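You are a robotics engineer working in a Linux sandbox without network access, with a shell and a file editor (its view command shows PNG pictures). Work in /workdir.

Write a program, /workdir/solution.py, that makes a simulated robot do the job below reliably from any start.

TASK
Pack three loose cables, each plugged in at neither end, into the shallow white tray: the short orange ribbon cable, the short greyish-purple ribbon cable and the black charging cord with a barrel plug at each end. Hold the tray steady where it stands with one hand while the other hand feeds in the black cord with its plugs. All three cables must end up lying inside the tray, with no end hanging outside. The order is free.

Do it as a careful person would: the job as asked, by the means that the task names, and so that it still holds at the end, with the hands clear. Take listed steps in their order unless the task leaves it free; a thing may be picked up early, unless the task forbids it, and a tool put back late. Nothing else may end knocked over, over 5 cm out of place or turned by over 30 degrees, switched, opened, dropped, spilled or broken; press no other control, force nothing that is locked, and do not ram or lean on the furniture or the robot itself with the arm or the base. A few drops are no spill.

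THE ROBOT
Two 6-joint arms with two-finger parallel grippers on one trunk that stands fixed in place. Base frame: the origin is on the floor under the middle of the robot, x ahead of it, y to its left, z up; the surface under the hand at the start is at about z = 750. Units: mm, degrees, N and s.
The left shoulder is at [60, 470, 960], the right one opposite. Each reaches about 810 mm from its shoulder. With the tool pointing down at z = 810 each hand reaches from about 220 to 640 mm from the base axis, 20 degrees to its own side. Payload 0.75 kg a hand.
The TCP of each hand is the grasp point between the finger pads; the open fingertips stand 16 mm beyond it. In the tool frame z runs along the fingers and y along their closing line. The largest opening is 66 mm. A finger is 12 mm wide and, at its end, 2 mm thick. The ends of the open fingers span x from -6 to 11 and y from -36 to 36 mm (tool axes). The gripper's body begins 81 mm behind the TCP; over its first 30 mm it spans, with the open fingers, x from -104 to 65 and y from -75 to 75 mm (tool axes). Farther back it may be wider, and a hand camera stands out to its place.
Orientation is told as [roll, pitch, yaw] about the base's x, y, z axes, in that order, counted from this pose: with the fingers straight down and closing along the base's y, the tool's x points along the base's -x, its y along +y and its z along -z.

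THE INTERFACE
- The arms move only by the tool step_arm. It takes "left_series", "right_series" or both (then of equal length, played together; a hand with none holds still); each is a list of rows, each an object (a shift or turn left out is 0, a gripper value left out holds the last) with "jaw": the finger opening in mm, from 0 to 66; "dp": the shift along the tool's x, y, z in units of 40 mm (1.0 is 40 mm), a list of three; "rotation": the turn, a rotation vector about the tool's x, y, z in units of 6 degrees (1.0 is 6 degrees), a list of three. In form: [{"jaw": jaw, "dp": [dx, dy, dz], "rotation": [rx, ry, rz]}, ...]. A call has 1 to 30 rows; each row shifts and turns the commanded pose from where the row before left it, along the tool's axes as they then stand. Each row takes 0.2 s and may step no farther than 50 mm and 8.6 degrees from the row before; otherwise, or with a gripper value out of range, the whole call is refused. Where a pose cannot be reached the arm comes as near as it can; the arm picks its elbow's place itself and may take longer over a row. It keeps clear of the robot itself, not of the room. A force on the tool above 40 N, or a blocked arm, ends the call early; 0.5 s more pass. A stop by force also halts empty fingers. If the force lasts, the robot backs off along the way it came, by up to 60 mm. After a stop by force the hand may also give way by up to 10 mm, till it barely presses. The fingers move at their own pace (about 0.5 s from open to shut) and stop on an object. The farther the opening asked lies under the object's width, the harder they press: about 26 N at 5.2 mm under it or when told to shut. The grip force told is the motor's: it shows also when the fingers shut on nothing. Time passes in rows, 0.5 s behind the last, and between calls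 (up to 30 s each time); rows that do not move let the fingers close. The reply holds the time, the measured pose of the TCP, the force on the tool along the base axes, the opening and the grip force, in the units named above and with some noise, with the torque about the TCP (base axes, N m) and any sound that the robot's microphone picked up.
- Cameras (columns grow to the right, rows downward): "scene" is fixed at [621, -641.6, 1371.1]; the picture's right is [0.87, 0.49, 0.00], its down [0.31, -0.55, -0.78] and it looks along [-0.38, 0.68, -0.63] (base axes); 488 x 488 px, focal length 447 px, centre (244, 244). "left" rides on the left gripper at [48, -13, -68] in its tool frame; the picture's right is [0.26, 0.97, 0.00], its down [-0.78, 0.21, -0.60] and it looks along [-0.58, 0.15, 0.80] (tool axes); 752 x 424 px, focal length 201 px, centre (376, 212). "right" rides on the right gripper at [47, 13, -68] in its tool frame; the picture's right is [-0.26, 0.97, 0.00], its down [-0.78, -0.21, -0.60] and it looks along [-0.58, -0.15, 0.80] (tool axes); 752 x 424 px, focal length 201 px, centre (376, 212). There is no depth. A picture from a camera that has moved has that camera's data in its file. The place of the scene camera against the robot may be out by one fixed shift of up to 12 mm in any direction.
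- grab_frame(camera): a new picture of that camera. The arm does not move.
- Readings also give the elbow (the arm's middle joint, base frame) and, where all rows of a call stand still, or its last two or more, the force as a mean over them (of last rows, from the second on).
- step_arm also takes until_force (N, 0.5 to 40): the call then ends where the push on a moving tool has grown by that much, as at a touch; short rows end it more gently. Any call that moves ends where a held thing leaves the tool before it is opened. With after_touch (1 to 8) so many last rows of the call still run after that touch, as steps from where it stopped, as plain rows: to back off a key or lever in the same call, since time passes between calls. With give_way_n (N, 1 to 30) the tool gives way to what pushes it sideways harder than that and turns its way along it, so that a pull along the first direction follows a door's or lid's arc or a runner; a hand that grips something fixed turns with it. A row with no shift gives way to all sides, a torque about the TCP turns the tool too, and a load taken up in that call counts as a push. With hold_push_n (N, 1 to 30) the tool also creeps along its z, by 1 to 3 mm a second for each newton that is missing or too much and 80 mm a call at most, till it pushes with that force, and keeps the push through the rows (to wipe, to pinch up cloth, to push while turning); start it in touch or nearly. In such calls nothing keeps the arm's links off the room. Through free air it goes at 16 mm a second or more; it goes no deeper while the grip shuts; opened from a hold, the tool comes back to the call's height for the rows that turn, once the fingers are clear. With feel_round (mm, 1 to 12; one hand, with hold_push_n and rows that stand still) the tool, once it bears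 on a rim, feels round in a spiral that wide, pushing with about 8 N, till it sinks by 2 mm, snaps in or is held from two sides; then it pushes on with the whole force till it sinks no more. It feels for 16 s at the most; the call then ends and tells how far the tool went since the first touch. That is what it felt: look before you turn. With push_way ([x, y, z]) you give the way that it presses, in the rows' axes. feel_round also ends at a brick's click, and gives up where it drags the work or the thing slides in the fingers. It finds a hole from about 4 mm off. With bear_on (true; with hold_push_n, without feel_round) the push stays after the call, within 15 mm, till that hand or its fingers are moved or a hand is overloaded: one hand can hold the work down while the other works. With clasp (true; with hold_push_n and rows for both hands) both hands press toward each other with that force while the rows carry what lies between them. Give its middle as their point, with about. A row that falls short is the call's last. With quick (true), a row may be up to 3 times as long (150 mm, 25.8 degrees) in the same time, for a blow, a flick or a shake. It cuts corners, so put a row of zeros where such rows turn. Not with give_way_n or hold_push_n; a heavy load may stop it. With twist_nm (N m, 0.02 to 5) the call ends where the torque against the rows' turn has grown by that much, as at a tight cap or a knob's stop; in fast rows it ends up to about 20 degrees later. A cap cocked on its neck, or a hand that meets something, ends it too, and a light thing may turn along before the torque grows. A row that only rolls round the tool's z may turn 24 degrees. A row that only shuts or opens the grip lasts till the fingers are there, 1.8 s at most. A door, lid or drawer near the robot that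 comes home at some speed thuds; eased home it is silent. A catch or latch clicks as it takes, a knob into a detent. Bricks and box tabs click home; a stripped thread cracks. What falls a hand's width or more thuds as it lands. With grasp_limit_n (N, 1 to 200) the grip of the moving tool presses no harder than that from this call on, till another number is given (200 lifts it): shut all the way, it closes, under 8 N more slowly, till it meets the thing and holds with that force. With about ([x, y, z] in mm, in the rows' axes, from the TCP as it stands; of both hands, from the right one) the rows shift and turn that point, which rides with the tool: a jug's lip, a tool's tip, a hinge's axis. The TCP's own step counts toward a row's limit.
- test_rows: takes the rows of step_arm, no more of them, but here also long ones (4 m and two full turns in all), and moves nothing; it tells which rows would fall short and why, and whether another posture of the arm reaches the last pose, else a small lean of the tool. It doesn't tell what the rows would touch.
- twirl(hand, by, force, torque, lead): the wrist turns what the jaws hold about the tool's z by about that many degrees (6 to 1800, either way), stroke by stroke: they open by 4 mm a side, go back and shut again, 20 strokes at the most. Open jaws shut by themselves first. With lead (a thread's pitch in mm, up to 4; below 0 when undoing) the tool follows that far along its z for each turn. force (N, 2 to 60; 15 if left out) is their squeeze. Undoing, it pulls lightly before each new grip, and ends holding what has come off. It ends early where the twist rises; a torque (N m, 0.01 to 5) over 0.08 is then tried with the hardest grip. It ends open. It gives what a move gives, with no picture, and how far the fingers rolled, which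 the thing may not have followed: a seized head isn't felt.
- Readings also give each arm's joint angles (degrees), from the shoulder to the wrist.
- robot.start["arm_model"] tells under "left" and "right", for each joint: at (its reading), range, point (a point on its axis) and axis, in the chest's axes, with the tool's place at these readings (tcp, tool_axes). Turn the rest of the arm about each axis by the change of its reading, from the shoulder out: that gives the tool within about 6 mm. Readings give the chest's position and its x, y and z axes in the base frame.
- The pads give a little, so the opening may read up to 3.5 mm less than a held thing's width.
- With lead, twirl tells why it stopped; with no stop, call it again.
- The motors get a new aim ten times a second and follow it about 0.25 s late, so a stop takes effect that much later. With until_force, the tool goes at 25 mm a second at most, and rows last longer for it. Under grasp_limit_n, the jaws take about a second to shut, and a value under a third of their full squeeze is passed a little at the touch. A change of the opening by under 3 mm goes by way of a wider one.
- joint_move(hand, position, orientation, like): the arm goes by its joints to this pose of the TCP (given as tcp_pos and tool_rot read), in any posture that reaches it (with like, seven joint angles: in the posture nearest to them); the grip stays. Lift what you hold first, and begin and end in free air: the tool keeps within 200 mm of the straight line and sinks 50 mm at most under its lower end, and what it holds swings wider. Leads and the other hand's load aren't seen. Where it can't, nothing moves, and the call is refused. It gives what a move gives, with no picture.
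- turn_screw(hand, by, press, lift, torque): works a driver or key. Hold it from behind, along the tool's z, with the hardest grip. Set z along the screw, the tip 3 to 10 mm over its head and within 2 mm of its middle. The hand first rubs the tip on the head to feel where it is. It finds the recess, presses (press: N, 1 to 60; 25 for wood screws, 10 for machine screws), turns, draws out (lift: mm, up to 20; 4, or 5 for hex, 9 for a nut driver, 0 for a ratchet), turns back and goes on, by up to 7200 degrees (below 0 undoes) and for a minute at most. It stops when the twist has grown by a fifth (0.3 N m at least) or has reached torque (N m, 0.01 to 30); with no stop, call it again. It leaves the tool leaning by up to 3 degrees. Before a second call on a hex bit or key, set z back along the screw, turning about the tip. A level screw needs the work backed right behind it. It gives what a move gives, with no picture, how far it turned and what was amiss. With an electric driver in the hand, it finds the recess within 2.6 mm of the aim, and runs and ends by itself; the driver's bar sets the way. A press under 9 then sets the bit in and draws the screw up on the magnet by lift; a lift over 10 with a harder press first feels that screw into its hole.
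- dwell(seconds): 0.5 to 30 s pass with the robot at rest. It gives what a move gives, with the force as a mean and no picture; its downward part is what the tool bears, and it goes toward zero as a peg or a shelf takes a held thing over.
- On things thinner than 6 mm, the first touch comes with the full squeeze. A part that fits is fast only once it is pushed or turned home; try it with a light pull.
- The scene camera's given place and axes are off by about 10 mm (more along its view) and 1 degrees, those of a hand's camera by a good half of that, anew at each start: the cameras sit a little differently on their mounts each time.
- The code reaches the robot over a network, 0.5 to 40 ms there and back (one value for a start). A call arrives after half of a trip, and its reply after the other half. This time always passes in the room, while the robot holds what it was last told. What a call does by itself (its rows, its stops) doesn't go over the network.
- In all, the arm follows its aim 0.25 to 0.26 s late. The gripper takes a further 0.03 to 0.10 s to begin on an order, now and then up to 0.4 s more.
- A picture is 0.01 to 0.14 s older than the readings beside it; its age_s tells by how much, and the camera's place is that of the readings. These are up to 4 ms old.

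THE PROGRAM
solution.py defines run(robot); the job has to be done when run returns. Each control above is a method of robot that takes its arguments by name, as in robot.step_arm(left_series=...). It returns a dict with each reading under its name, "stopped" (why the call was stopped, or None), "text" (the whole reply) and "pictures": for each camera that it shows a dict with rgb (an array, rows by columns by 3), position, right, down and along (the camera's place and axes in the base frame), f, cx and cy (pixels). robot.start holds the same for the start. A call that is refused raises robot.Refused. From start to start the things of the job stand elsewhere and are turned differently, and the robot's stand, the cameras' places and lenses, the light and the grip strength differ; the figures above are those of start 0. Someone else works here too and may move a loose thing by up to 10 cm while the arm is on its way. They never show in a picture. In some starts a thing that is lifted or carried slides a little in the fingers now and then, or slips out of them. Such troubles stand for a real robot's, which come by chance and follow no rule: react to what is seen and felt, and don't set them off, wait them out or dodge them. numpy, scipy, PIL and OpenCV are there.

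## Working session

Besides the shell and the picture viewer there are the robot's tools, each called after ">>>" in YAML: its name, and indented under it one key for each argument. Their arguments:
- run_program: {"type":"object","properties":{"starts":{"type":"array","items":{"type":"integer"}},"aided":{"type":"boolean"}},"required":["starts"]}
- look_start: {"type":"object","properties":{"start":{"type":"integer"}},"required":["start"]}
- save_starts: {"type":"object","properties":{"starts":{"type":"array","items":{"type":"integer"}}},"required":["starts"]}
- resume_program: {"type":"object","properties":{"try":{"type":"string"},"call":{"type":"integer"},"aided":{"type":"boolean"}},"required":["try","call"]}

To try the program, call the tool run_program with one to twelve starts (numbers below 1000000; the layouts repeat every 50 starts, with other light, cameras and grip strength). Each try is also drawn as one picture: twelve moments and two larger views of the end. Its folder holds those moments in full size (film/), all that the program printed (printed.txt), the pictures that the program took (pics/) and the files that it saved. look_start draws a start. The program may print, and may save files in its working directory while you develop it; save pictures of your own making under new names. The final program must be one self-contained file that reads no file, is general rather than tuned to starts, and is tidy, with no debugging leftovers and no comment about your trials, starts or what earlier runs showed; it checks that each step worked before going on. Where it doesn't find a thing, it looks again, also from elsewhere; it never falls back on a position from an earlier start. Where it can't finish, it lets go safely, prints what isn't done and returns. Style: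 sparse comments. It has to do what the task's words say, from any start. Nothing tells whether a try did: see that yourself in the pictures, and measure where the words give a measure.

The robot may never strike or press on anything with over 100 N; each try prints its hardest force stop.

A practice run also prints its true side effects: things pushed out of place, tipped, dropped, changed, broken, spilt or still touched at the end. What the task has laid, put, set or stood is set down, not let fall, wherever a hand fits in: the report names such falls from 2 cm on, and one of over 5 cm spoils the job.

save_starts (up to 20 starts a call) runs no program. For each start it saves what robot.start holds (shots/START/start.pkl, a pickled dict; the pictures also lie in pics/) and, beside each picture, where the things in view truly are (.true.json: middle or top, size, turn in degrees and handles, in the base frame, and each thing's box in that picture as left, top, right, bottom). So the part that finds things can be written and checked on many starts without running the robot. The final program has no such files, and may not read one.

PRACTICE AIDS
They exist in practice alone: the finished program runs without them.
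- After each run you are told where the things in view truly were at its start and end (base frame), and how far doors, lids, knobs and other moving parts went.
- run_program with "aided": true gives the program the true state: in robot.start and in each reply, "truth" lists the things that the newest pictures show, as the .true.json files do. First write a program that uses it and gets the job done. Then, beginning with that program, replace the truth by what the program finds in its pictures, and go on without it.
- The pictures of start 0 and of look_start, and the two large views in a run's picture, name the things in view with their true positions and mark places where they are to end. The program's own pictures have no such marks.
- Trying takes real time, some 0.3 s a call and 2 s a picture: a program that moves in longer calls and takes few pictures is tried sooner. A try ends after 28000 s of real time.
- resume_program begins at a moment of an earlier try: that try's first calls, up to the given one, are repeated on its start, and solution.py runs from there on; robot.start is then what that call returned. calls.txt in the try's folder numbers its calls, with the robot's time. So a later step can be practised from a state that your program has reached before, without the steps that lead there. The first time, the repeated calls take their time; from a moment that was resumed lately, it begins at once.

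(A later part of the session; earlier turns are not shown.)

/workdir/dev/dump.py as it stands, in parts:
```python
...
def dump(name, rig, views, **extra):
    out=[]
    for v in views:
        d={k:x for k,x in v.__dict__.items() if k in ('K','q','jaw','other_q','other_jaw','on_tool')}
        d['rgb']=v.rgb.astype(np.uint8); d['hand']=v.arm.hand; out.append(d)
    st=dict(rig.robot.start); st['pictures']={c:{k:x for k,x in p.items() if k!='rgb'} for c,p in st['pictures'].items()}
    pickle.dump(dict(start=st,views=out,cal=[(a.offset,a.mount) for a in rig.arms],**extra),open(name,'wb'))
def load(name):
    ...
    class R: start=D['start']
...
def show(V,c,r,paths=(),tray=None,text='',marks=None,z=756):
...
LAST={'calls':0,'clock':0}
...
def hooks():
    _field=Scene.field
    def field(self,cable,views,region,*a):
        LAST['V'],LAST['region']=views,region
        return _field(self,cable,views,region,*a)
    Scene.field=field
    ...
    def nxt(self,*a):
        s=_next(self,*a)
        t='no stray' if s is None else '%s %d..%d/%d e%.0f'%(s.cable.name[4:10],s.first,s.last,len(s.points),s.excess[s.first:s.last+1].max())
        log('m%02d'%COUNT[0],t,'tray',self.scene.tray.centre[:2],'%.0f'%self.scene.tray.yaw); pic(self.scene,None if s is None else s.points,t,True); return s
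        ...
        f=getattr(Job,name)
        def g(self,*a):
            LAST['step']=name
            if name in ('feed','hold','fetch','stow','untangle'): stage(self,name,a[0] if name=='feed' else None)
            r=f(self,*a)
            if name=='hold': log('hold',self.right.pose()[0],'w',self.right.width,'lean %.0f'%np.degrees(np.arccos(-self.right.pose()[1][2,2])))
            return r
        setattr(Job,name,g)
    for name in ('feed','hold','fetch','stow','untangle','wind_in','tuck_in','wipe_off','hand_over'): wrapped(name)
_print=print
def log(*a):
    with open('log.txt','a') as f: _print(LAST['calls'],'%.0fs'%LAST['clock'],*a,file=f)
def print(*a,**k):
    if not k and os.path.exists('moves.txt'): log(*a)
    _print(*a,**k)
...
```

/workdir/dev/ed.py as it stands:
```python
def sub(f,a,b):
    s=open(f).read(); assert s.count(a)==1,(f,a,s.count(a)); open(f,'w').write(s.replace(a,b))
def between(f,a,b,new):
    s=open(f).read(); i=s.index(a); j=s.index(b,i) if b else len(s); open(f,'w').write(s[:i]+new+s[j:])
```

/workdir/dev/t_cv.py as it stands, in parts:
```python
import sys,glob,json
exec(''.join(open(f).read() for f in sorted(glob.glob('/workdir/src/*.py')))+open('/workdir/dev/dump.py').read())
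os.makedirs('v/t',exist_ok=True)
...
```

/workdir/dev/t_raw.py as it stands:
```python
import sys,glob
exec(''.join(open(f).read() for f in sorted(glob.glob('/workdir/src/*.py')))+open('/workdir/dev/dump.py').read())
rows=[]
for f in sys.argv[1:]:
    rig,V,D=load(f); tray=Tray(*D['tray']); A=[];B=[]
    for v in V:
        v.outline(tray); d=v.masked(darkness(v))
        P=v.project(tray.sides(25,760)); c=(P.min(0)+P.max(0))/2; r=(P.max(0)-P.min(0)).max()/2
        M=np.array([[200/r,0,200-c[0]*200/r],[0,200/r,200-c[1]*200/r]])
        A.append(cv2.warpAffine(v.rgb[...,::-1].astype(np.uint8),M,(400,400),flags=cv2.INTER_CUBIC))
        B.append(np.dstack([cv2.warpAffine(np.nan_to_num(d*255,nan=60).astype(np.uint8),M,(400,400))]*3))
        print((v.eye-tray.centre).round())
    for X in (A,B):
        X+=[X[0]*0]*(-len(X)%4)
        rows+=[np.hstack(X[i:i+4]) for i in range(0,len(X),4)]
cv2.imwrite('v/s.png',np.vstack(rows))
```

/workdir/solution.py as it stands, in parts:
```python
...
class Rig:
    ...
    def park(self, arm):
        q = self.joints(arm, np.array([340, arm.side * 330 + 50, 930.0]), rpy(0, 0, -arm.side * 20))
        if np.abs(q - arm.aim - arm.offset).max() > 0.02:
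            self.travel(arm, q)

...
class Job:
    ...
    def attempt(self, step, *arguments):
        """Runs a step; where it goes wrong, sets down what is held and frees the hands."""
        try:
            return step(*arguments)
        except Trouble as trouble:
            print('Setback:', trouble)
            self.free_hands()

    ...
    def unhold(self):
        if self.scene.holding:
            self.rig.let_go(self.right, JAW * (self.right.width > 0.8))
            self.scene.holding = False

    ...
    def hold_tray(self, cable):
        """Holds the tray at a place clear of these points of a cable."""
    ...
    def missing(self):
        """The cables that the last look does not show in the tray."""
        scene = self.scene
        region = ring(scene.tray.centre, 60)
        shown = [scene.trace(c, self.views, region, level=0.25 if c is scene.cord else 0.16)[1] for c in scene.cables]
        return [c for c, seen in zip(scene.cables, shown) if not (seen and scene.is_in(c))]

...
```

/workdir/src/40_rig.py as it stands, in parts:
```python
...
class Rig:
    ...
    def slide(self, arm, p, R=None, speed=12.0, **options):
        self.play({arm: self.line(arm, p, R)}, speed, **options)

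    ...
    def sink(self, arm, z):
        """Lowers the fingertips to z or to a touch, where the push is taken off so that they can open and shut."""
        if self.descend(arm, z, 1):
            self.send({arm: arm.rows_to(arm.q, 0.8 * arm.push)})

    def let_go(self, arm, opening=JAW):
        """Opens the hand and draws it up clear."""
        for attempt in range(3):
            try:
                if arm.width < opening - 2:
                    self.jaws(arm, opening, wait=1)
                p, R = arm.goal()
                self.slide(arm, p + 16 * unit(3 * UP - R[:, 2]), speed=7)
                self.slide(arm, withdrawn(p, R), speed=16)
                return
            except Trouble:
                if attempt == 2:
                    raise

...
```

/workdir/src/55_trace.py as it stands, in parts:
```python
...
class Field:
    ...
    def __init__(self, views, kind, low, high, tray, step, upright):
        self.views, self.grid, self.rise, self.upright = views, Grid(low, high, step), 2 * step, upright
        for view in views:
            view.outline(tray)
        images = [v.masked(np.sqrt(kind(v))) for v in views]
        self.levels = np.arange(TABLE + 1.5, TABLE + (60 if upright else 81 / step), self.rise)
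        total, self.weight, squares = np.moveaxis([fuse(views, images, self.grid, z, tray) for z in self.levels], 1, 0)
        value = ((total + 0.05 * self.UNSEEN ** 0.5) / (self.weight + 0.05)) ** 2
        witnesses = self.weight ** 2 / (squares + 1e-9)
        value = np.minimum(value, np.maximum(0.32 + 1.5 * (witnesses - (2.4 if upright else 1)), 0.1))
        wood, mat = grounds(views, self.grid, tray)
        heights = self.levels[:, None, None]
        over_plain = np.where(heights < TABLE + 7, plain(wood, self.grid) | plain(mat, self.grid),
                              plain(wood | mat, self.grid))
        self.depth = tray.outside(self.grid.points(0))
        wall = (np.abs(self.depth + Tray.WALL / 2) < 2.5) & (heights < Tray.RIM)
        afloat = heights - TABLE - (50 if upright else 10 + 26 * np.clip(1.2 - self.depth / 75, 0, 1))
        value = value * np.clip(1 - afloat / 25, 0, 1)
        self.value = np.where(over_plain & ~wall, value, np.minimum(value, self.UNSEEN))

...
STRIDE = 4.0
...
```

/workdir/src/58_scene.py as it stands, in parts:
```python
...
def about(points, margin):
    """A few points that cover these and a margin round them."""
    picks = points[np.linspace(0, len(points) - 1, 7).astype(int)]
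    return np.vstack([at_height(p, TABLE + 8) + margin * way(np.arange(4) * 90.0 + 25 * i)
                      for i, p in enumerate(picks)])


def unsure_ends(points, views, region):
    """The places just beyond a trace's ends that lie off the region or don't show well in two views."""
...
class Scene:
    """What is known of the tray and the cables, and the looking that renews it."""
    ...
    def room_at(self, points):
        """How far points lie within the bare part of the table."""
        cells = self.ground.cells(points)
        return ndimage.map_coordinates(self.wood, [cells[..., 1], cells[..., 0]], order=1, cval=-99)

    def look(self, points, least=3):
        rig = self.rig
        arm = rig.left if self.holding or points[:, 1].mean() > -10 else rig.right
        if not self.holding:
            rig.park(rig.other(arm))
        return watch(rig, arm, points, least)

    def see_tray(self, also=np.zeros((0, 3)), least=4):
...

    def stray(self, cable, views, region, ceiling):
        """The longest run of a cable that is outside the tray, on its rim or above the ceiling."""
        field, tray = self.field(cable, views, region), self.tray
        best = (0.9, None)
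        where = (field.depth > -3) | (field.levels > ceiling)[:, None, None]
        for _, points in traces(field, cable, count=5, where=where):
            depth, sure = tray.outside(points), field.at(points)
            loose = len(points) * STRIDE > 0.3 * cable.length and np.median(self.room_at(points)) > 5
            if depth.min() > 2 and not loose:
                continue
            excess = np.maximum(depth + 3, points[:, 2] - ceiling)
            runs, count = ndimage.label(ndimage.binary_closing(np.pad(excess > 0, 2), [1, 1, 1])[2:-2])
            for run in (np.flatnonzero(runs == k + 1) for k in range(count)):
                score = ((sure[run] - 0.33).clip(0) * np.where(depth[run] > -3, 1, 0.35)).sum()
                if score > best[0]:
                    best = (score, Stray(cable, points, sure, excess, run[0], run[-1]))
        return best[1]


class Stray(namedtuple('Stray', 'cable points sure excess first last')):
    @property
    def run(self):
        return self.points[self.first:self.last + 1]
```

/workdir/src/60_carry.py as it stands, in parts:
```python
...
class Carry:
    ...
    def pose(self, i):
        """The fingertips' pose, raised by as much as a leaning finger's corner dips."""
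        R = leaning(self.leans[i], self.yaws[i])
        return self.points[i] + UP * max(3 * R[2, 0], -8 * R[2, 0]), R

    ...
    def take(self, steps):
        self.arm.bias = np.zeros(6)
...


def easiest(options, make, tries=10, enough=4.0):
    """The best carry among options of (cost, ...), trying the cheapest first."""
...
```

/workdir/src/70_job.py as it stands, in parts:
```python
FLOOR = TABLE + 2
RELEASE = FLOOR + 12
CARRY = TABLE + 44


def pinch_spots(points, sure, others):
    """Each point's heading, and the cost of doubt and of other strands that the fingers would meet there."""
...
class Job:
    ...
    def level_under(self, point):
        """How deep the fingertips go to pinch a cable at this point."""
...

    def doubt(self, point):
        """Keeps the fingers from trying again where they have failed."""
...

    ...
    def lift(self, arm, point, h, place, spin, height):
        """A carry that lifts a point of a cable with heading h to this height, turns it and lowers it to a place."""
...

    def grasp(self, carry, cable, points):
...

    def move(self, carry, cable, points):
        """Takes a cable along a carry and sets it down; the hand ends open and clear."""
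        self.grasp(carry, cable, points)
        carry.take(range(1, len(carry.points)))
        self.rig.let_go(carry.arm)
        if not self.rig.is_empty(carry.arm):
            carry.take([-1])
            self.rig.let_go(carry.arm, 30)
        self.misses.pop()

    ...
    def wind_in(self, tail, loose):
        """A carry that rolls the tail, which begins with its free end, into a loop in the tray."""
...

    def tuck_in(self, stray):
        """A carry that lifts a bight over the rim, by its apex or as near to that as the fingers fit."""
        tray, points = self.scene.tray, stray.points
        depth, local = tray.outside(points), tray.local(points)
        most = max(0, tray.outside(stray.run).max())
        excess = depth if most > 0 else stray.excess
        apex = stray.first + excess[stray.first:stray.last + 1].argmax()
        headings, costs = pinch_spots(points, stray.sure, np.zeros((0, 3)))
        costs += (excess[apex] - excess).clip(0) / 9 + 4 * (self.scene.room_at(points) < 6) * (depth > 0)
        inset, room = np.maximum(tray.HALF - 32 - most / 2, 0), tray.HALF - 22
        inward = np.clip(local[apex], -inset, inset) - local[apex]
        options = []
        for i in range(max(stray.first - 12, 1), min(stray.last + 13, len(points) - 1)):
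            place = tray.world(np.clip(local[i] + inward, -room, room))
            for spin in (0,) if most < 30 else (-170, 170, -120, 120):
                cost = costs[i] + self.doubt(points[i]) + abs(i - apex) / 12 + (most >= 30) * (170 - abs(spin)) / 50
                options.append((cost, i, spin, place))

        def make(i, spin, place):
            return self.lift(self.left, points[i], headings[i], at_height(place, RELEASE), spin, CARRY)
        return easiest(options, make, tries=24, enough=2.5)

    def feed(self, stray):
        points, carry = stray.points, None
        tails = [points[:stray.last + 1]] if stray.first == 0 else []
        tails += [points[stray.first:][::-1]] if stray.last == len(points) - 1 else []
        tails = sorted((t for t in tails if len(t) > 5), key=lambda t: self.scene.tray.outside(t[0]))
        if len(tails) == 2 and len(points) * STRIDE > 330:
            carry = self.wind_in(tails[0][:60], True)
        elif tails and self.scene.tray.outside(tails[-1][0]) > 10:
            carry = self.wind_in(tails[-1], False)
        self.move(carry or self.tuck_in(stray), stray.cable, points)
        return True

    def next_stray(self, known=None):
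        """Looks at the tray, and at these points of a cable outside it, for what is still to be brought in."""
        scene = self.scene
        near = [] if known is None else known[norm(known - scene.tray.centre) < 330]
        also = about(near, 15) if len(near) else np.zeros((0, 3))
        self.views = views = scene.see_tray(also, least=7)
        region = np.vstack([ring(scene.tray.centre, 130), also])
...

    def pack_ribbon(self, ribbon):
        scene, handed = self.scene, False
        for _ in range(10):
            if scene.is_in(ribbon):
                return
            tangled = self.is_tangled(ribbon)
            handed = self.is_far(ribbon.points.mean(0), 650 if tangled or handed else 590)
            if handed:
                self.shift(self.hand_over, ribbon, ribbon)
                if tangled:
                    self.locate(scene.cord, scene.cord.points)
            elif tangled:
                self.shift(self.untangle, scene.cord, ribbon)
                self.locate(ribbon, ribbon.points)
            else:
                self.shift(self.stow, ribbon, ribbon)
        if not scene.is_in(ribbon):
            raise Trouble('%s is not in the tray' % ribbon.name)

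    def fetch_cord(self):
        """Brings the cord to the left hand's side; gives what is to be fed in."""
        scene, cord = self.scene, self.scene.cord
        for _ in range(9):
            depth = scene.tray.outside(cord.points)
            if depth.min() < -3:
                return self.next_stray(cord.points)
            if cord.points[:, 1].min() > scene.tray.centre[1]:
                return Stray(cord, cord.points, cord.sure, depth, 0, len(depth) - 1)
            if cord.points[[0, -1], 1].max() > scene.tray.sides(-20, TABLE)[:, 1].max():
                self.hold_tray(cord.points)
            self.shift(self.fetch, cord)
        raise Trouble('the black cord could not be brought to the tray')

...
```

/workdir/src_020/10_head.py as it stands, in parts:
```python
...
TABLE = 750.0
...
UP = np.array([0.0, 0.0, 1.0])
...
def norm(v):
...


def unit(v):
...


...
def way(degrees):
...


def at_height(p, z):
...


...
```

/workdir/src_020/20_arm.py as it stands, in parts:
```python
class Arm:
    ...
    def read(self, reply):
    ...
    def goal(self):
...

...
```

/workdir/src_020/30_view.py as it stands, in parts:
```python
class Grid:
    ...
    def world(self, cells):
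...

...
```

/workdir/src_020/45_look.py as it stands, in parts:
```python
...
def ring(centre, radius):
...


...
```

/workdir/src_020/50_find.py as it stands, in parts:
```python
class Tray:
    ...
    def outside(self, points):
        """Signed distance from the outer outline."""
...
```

View /workdir/v/s.png

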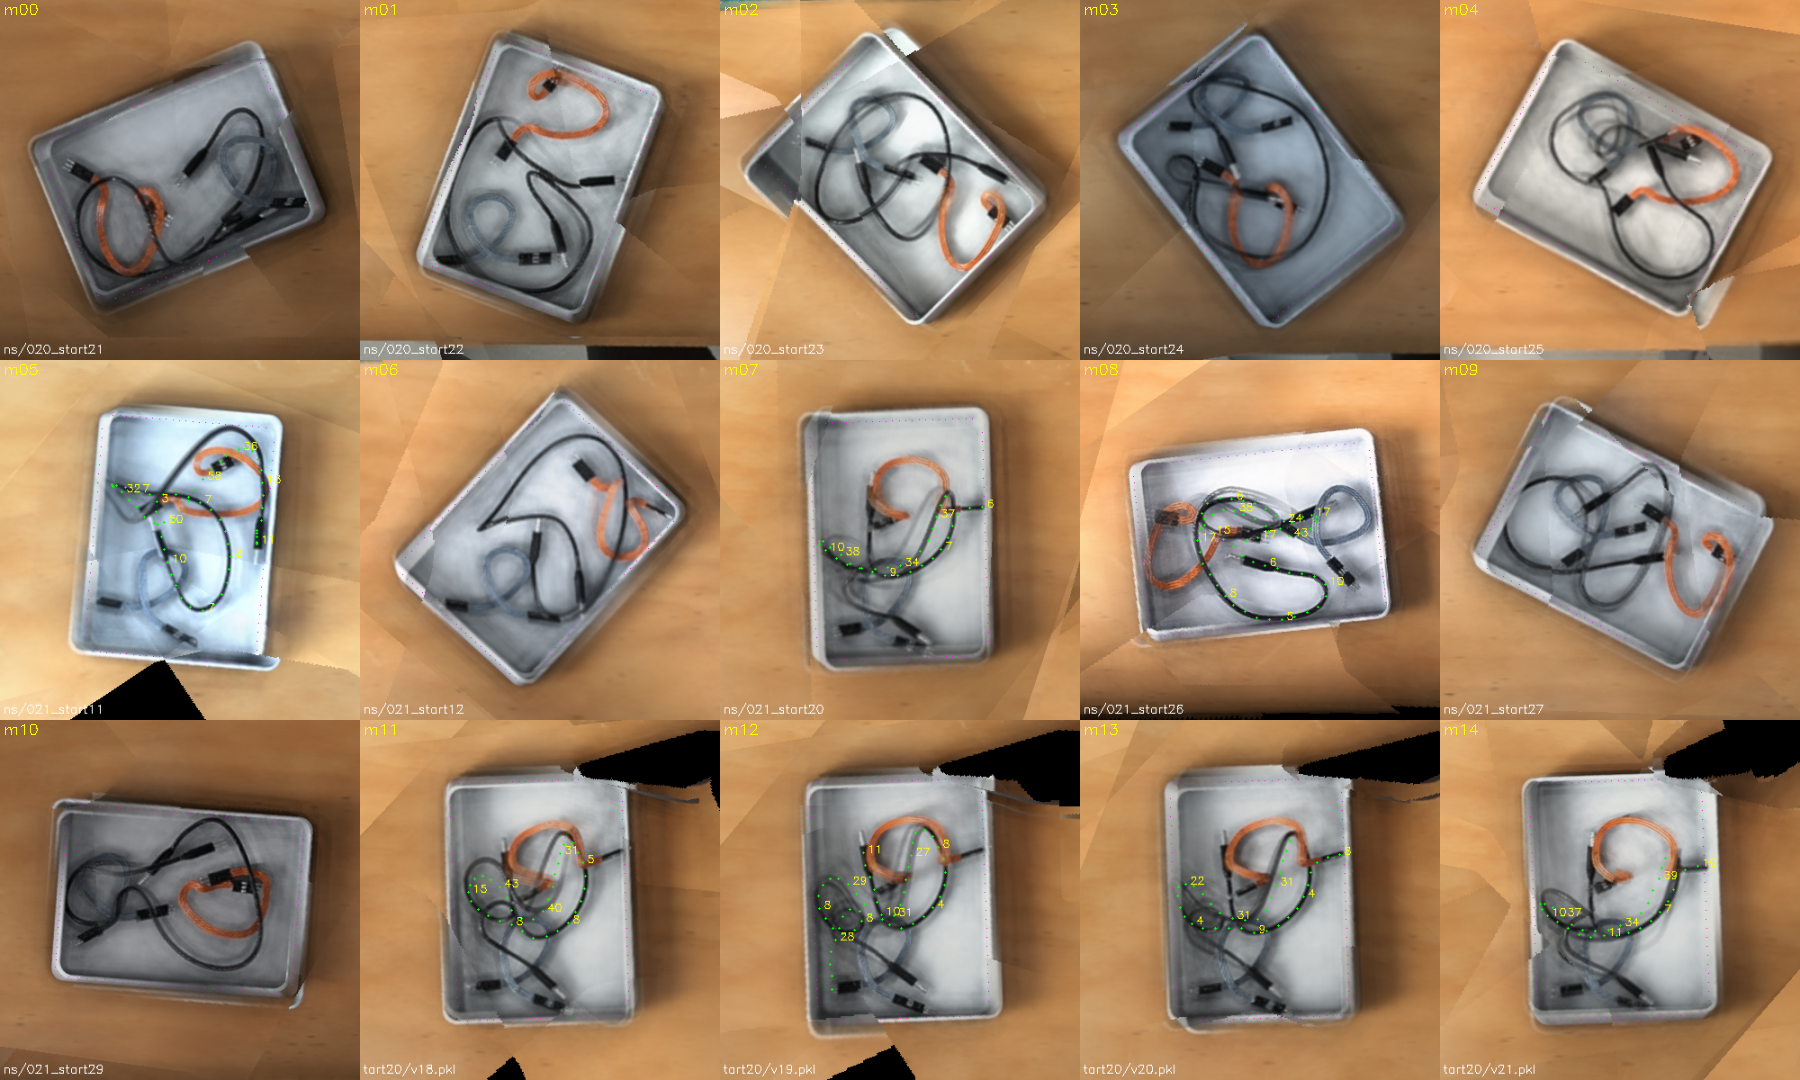

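```bash
cd /workdir; python3 dev/t_raw.py runs/021_start26/v10.pkl runs/021_start11/v12.pkl >/dev/null; python3 -c "
import cv2,numpy as np
a=cv2.imread('v/s.png'); cv2.imwrite('v/s.png',np.vstack([a[:800],a[1600:2400]]))"
```

```text
(no output)
```

View /workdir/v/s.png

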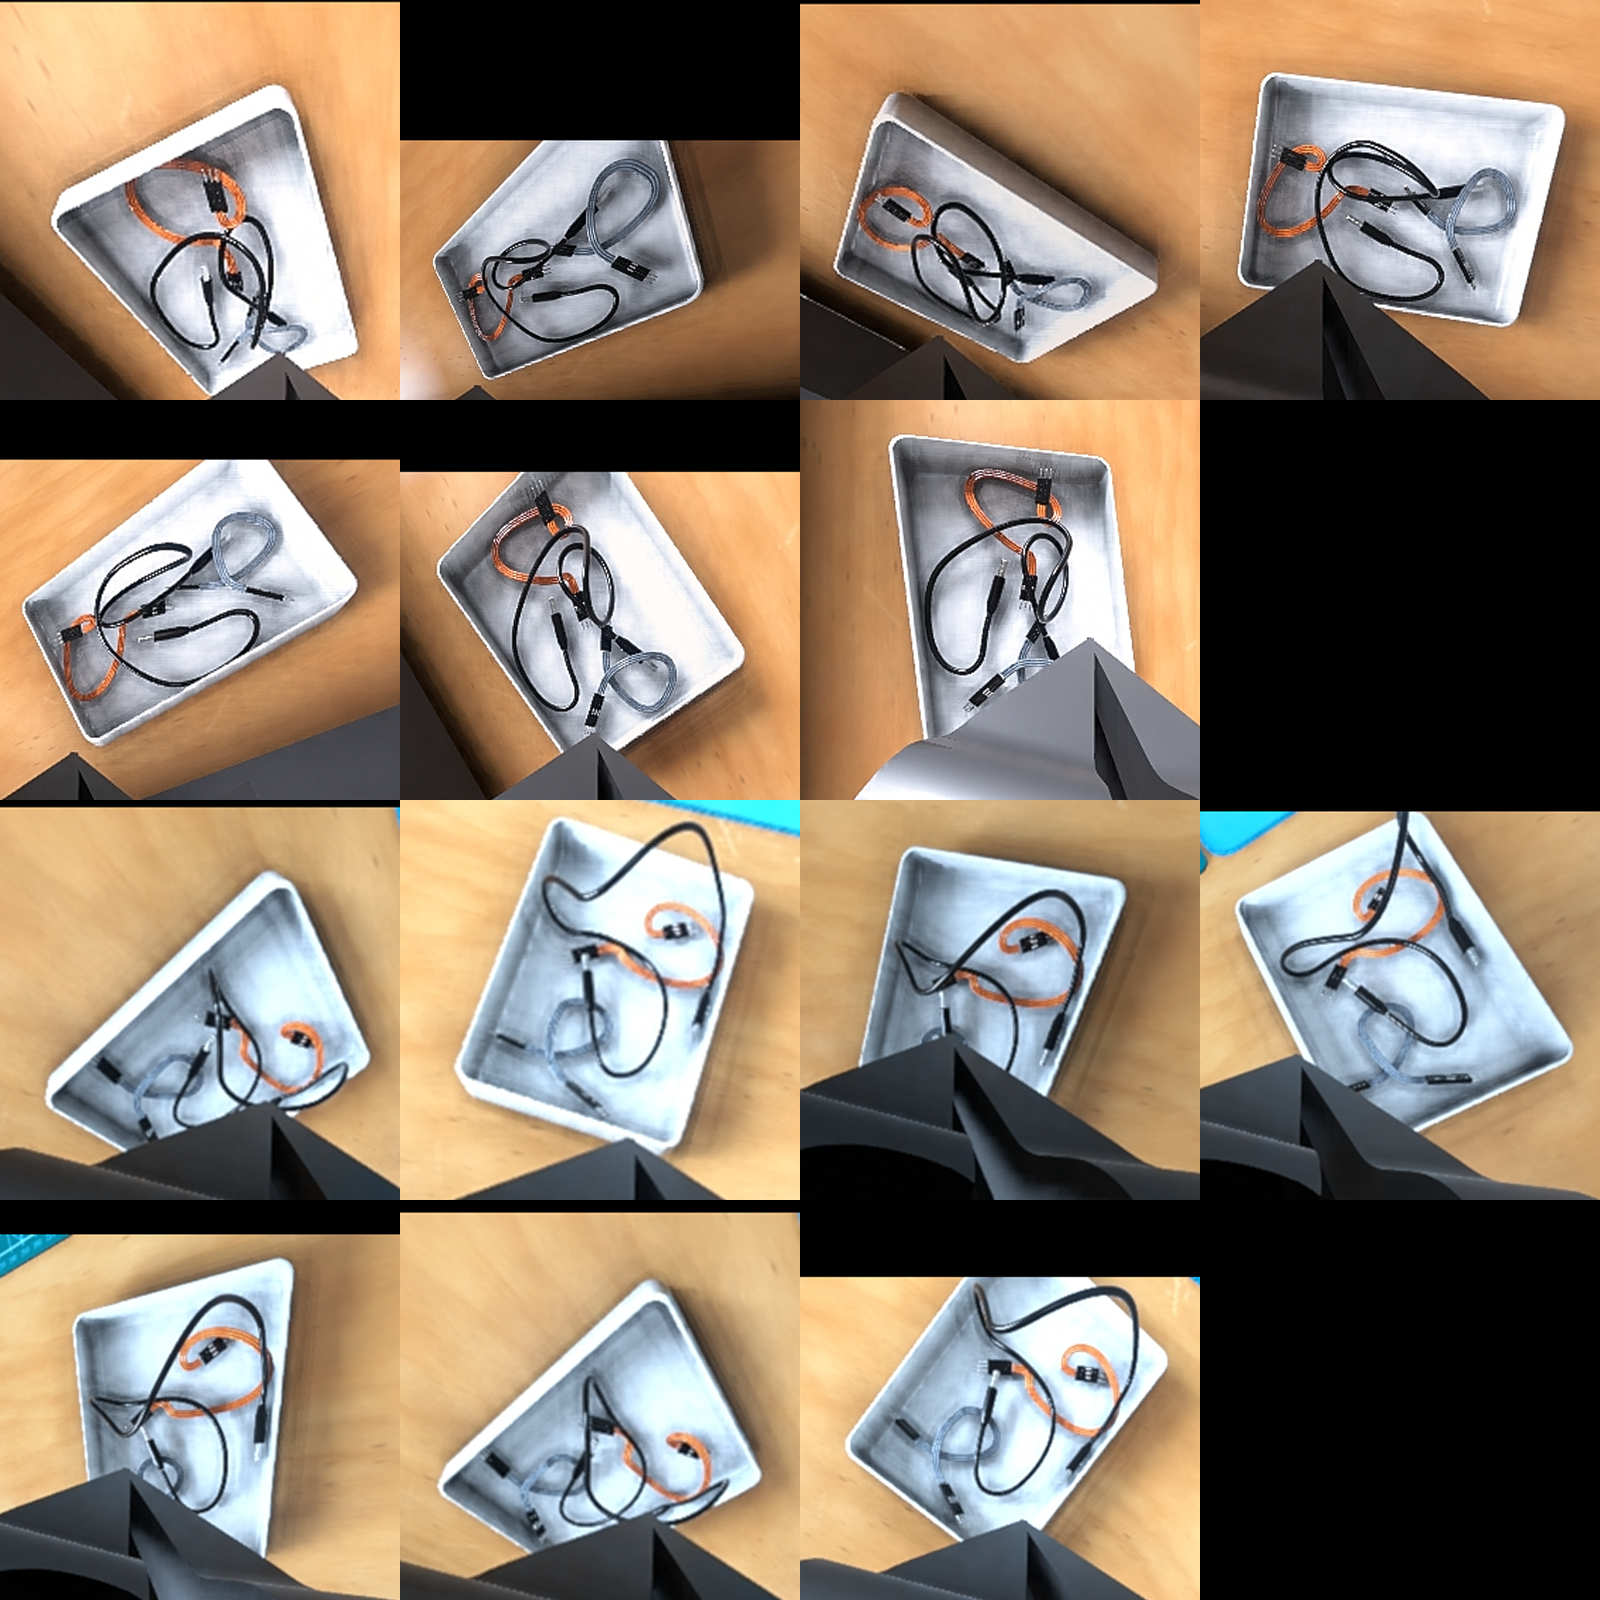

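```bash
cd /workdir; cp -r src src_021; cat dev/ed.py; cat > /tmp/e.py <<'E'
exec(open('dev/ed.py').read())
sub('src/40_rig.py','''                p, R = arm.goal()
                self.slide(arm, p + 16 * unit(3 * UP - R[:, 2]), speed=7)''','''                p, R = arm.goal()
                p[2] = max(p[2], arm.pose()[0][2])
                self.slide(arm, p + 16 * unit(5 * UP - R[:, 2]), speed=7)''')
sub('src/58_scene.py','''    def stray(self, cable, views, region, ceiling):
        """The longest run of a cable that is outside the tray, on its rim or above the ceiling."""
        field, tray = self.field(cable, views, region), self.tray
''','''    def stray(self, cable, views, region, ceiling=np.inf):
        """The longest run of a cable that is outside the tray, on its rim or above the ceiling."""
        field, tray = self.field(cable, views, region, upright=ceiling < np.inf), self.tray
''')
sub('src/70_job.py','''    def move(self, carry, cable, points):
        """Takes a cable along a carry and sets it down; the hand ends open and clear."""
        self.grasp(carry, cable, points)
        carry.take(range(1, len(carry.points)))
''','''    def move(self, carry, cable, points, press=False):
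        """Takes a cable along a carry and sets or presses it down; the hand ends open and clear."""
        self.grasp(carry, cable, points)
        carry.take(range(1, len(carry.points)))
        if press:
            self.rig.sink(carry.arm, FLOOR + 2)
''')
between('src/70_job.py','    def tuck_in','    def pack_ribbon','''    def tuck_in(self, stray):
        """A carry that lifts a bight over the rim, by its apex or as near to that as the fingers fit."""
        tray, points = self.scene.tray, stray.points
        depth, local = tray.outside(points), tray.local(points)
        apex = stray.first + tray.outside(stray.run).argmax()
        most = max(0, depth[apex])
        headings, costs = pinch_spots(points, stray.sure, np.zeros((0, 3)))
        costs += (depth[apex] - depth).clip(0) / 9 + 4 * (self.scene.room_at(points) < 6) * (depth > 0)
        inset, room = np.maximum(tray.HALF - 32 - most / 2, 0), tray.HALF - 22
        inward = np.clip(local[apex], -inset, inset) - local[apex]
        options = []
        for i in range(max(stray.first - 12, 1), min(stray.last + 13, len(points) - 1)):
            place = tray.world(np.clip(local[i] + inward, -room, room))
            for spin in (0,) if most < 30 else (-170, 170, -120, 120):
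                cost = costs[i] + self.doubt(points[i]) + abs(i - apex) / 12 + (most >= 30) * (170 - abs(spin)) / 50
                options.append((cost, i, spin, place))

        def make(i, spin, place):
            height = max(CARRY, points[i][2] - 8)
            return self.lift(self.left, points[i], headings[i], at_height(place, RELEASE), spin, height)
        return easiest(options, make, tries=24, enough=2.5)

    def lay_over(self, stray):
        """A carry that takes the top of a standing loop sideways and down, to the side where it finds room."""
        tray, points = self.scene.tray, stray.points
        headings, costs = pinch_spots(points, stray.sure, np.zeros((0, 3)))
        heights, room = points[:, 2] - RELEASE, tray.HALF - 20
        apex = stray.first + stray.run[:, 2].argmax()
        costs += (heights[apex] - heights) / 4 + np.abs(np.gradient(heights))
        low = np.r_[0, np.flatnonzero(heights < 0), len(points) - 1]
        foot = (points[low[low <= apex].max()] + points[low[low >= apex].min()]) / 2
        options = []
        for i, side in product(range(max(stray.first - 4, 1), min(stray.last + 5, len(points) - 1)), (90, -90)):
            across = way(headings[i] + side)
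            lean = (points[i] - foot) @ across
            shift = SWING * np.hypot(lean, heights[i] + 8) - lean
            wish = tray.local(points[i] + shift * across)
            place = np.clip(wish, -room, room)
            cost = costs[i] + self.doubt(points[i]) + norm(wish - place) / 8 + shift / 25
            options.append((cost, [(self.level_under(points[i]), headings[i]), (tray.world(place, RELEASE), headings[i])]))
        return easiest(options, lambda marks: self.carry(self.left, marks), tries=24, enough=2.5)

    def feed(self, stray):
        points, tray, carry = stray.points, self.scene.tray, None
        tails = [points[:stray.last + 1]] if stray.first == 0 else []
        tails += [points[stray.first:][::-1]] if stray.last == len(points) - 1 else []
        tails = sorted((t for t in tails if len(t) > 5), key=lambda t: tray.outside(t[0]))
        standing = tray.outside(stray.run).max() < -3
        if standing:
            self.flattened += 1
            carry = self.lay_over(stray)
        elif len(tails) == 2 and len(points) * STRIDE > 330:
            carry = self.wind_in(tails[0][:60], True)
        elif tails and tray.outside(tails[-1][0]) > 10:
            carry = self.wind_in(tails[-1], False)
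        self.move(carry or self.tuck_in(stray), stray.cable, points, standing)
        return True

    def next_stray(self, known=None):
        """Looks at the tray, and at these points of a cable outside it, for what is still to be brought in or down."""
        scene = self.scene
        near = [] if known is None else known[norm(known - scene.tray.centre) < 330]
        also = about(near, 15) if len(near) else np.zeros((0, 3))
        self.views = views = scene.see_tray(also, least=7)
        region = np.vstack([ring(scene.tray.centre, 130), also])
        for looks in range(3):
            stray = scene.first_stray(views, region)
            if stray is None:
                ceiling = Tray.RIM + 8 + 4 * max(0, self.flattened - 3)
                return scene.first_stray(views, ring(scene.tray.centre, 50), ceiling)
            ends = stray.points[[0, -1]] if looks == 0 else unsure_ends(stray.points, views, region)
            ends = ends[scene.tray.outside(ends) > 20]
            if len(ends) == 0 or looks == 2:
                return stray
            views += scene.look(ring(ends[0], 70))
            region = np.vstack([region, ring(ends[0], 120)])

''')
sub('src/70_job.py','CARRY = TABLE + 44\n','CARRY = TABLE + 44\nSWING = 0.8\n')
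sub('src/58_scene.py','''    def stray(self, cable, views, region, ceiling=np.inf):''','''    def first_stray(self, views, region, ceiling=np.inf):
        return next(filter(None, (self.stray(cable, views, region, ceiling) for cable in self.cables)), None)

    def stray(self, cable, views, region, ceiling):''')
sub('src/58_scene.py','Stray(cable, points, sure, excess, run[0], run[-1])','Stray(cable, points, sure, run[0], run[-1])')
sub('src/58_scene.py',"'cable points sure excess first last'","'cable points sure first last'")
sub('src/58_scene.py','''            excess = np.maximum(depth + 3, points[:, 2] - ceiling)
            runs, count = ndimage.label(ndimage.binary_closing(np.pad(excess > 0, 2), [1, 1, 1])[2:-2])''','''            astray = (depth > -3) | (points[:, 2] > ceiling)
            runs, count = ndimage.label(ndimage.binary_closing(np.pad(astray, 2), [1, 1, 1])[2:-2])''')
sub('src/70_job.py','Stray(cord, cord.points, cord.sure, depth, 0, len(depth) - 1)','Stray(cord, cord.points, cord.sure, 0, len(depth) - 1)')
sub('src/55_trace.py','(60 if upright else 81 / step)','(72 if upright else 81 / step)')
sub('src/55_trace.py','(50 if upright else','(60 if upright else')
sub('dev/dump.py',"'%s %d..%d/%d e%.0f'%(s.cable.name[4:10],s.first,s.last,len(s.points),s.excess[s.first:s.last+1].max())","'%s %d..%d/%d out%.0f h%.0f'%(s.cable.name[4:10],s.first,s.last,len(s.points),self.scene.tray.outside(s.run).max(),s.run[:,2].max()-750)")
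sub('dev/dump.py',"'wind_in','tuck_in',","'wind_in','tuck_in','lay_over',")
sub('dev/dump.py',"""    def field(self,cable,views,region,*a):
        LAST['V'],LAST['region']=views,region
        return _field(self,cable,views,region,*a)""","""    def field(self,cable,views,region,*a,**k):
        LAST['V'],LAST['region']=views,region
        return _field(self,cable,views,region,*a,**k)""")
E
python3 /tmp/e.py; cat > dev/t_hi.py <<'E'
import sys,glob,time
exec(''.join(open(f).read() for f in sorted(glob.glob('/workdir/src/*.py')))+open('/workdir/dev/dump.py').read())
os.makedirs('v/t',exist_ok=True)
for f in glob.glob('v/t/*'): os.remove(f)
A=[os.path.abspath(a) for a in sys.argv[1:]]; os.chdir('v/t')
for d in A:
    fs=sorted(glob.glob(d+'/v*.pkl')) if os.path.isdir(d) else [d]
    if not fs: continue
    rig,V,D=load(fs[-1]); sc=Scene(rig); sc.tray=Tray(*D['tray']); sc.wood=np.full(sc.ground.size[::-1],50.0)
    out=[];S=[]; t=time.time()
    for c in sc.cables:
        s=sc.stray(c,V,ring(sc.tray.centre,50),Tray.RIM+8); S.append(s and s.points)
        out.append('-' if s is None else '%d..%d/%d h%.0f o%.0f sure %.2f'%(s.first,s.last,len(s.points),s.run[:,2].max()-750,sc.tray.outside(s.run).max(),s.sure[s.first:s.last+1].mean()))
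    print(d[13:],len(V),' | '.join(out),'%.0fs'%(time.time()-t),flush=True)
    show(V,sc.tray.centre,110,S,sc.tray,d[-14:])
E
timeout 560 python3 dev/t_hi.py runs/018* runs/019* runs/020_start2[1-5] runs/021* $(for d in runs/020_start2[1-5] runs/021*; do ls $d/v*.pkl | tail -2 | head -1; done)
```

```text
def sub(f,a,b):
    s=open(f).read(); assert s.count(a)==1,(f,a,s.count(a)); open(f,'w').write(s.replace(a,b))
def between(f,a,b,new):
    s=open(f).read(); i=s.index(a); j=s.index(b,i) if b else len(s); open(f,'w').write(s[:i]+new+s[j:])
/018_start11 4 - | - | - 5s
/018_start12 4 - | - | - 4s
/018_start13 4 31..74/107 h32 o4 sure 0.45 | - | - 3s
/018_start14 4 - | - | - 5s
/018_start17 4 18..28/97 h35 o-32 sure 0.60 | - | - 4s
/018_start18 4 33..54/114 h48 o-27 sure 0.48 | - | - 4s
/020_start21 7 - | - | - 5s
/020_start22 7 - | - | - 5s
/020_start23 7 - | - | - 4s
/020_start24 7 - | - | - 4s
/020_start25 7 - | - | - 6s
/021_start11 7 53..86/113 h62 o-14 sure 0.51 | - | - 6s
/021_start12 7 - | - | - 6s
/021_start20 7 35..63/64 h41 o-8 sure 0.54 | - | - 5s
/021_start26 7 77..95/114 h47 o-34 sure 0.60 | - | - 5s
/021_start27 7 - | - | - 5s
/021_start29 7 - | - | - 7s
/020_start21/v10.pkl 7 - | - | - 5s
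/020_start22/v13.pkl 7 - | - | - 5s
/020_start23/v11.pkl 7 - | - | - 6s
/020_start24/v12.pkl 7 - | - | - 5s
/020_start25/v15.pkl 7 - | - | - 5s
/021_start11/v11.pkl 7 53..86/105 h62 o-16 sure 0.44 | - | - 4s
/021_start12/v10.pkl 7 - | - | - 5s
/021_start20/v21.pkl 7 36..64/65 h40 o-9 sure 0.62 | - | - 4s
/021_start26/v09.pkl 7 66..79/80 h46 o-35 sure 0.53 | - | - 4s
/021_start27/v09.pkl 7 - | - | - 6s
/021_start29/v17.pkl 7 - | - | - 4s
```

```bash
cd /workdir; cat dev/mk.sh; cat >> dev/dump.py <<'E'
    if ARCHES: arches(LAST['job'])
ARCHES=2
CAP=3200
def arches(job):
    sc=job.scene
    for k in range(ARCHES):
        log('--- ARCH',k)
        try:
            job.missing(); P,S=sc.cord.points,sc.cord.sure
            job.hold_tray(ring(sc.tray.centre,10)); job.flattened=0
            H,C=pinch_spots(P,S,np.zeros((0,3)))
            opts=[(C[i]+abs(i-len(P)*(0.4,0.6)[k%2])/12,i) for i in range(4,len(P)-4)]
            def make(i):
                p=job.level_under(P[i]); c=(p+at_height(sc.tray.centre,p[2]))/2; sp=(110,-110)[k%2]
                return job.carry(job.left,[(p,H[i]),(at_height(c,800),H[i]),(at_height(c,800),H[i]+sp),(at_height(c,782),H[i]+sp)])
            LAST['step']='arch'; job.attempt(job.move,easiest(opts,make,tries=20),sc.cord,P)
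            s=job.next_stray()
            if s: job.attempt(job.feed_cord,s)
        except Trouble as t: log('trouble',t)
    job.unhold(); job.next_stray(); job.rig.park(job.right); job.rig.park(job.left)
E
sh dev/mk.sh; python3 -c "exec(open('solution.py').read())"
```

```text
#!/bin/bash
cd /workdir; cat src/*.py dev/dump.py "$@" > solution.py; python -c "import solution"
```

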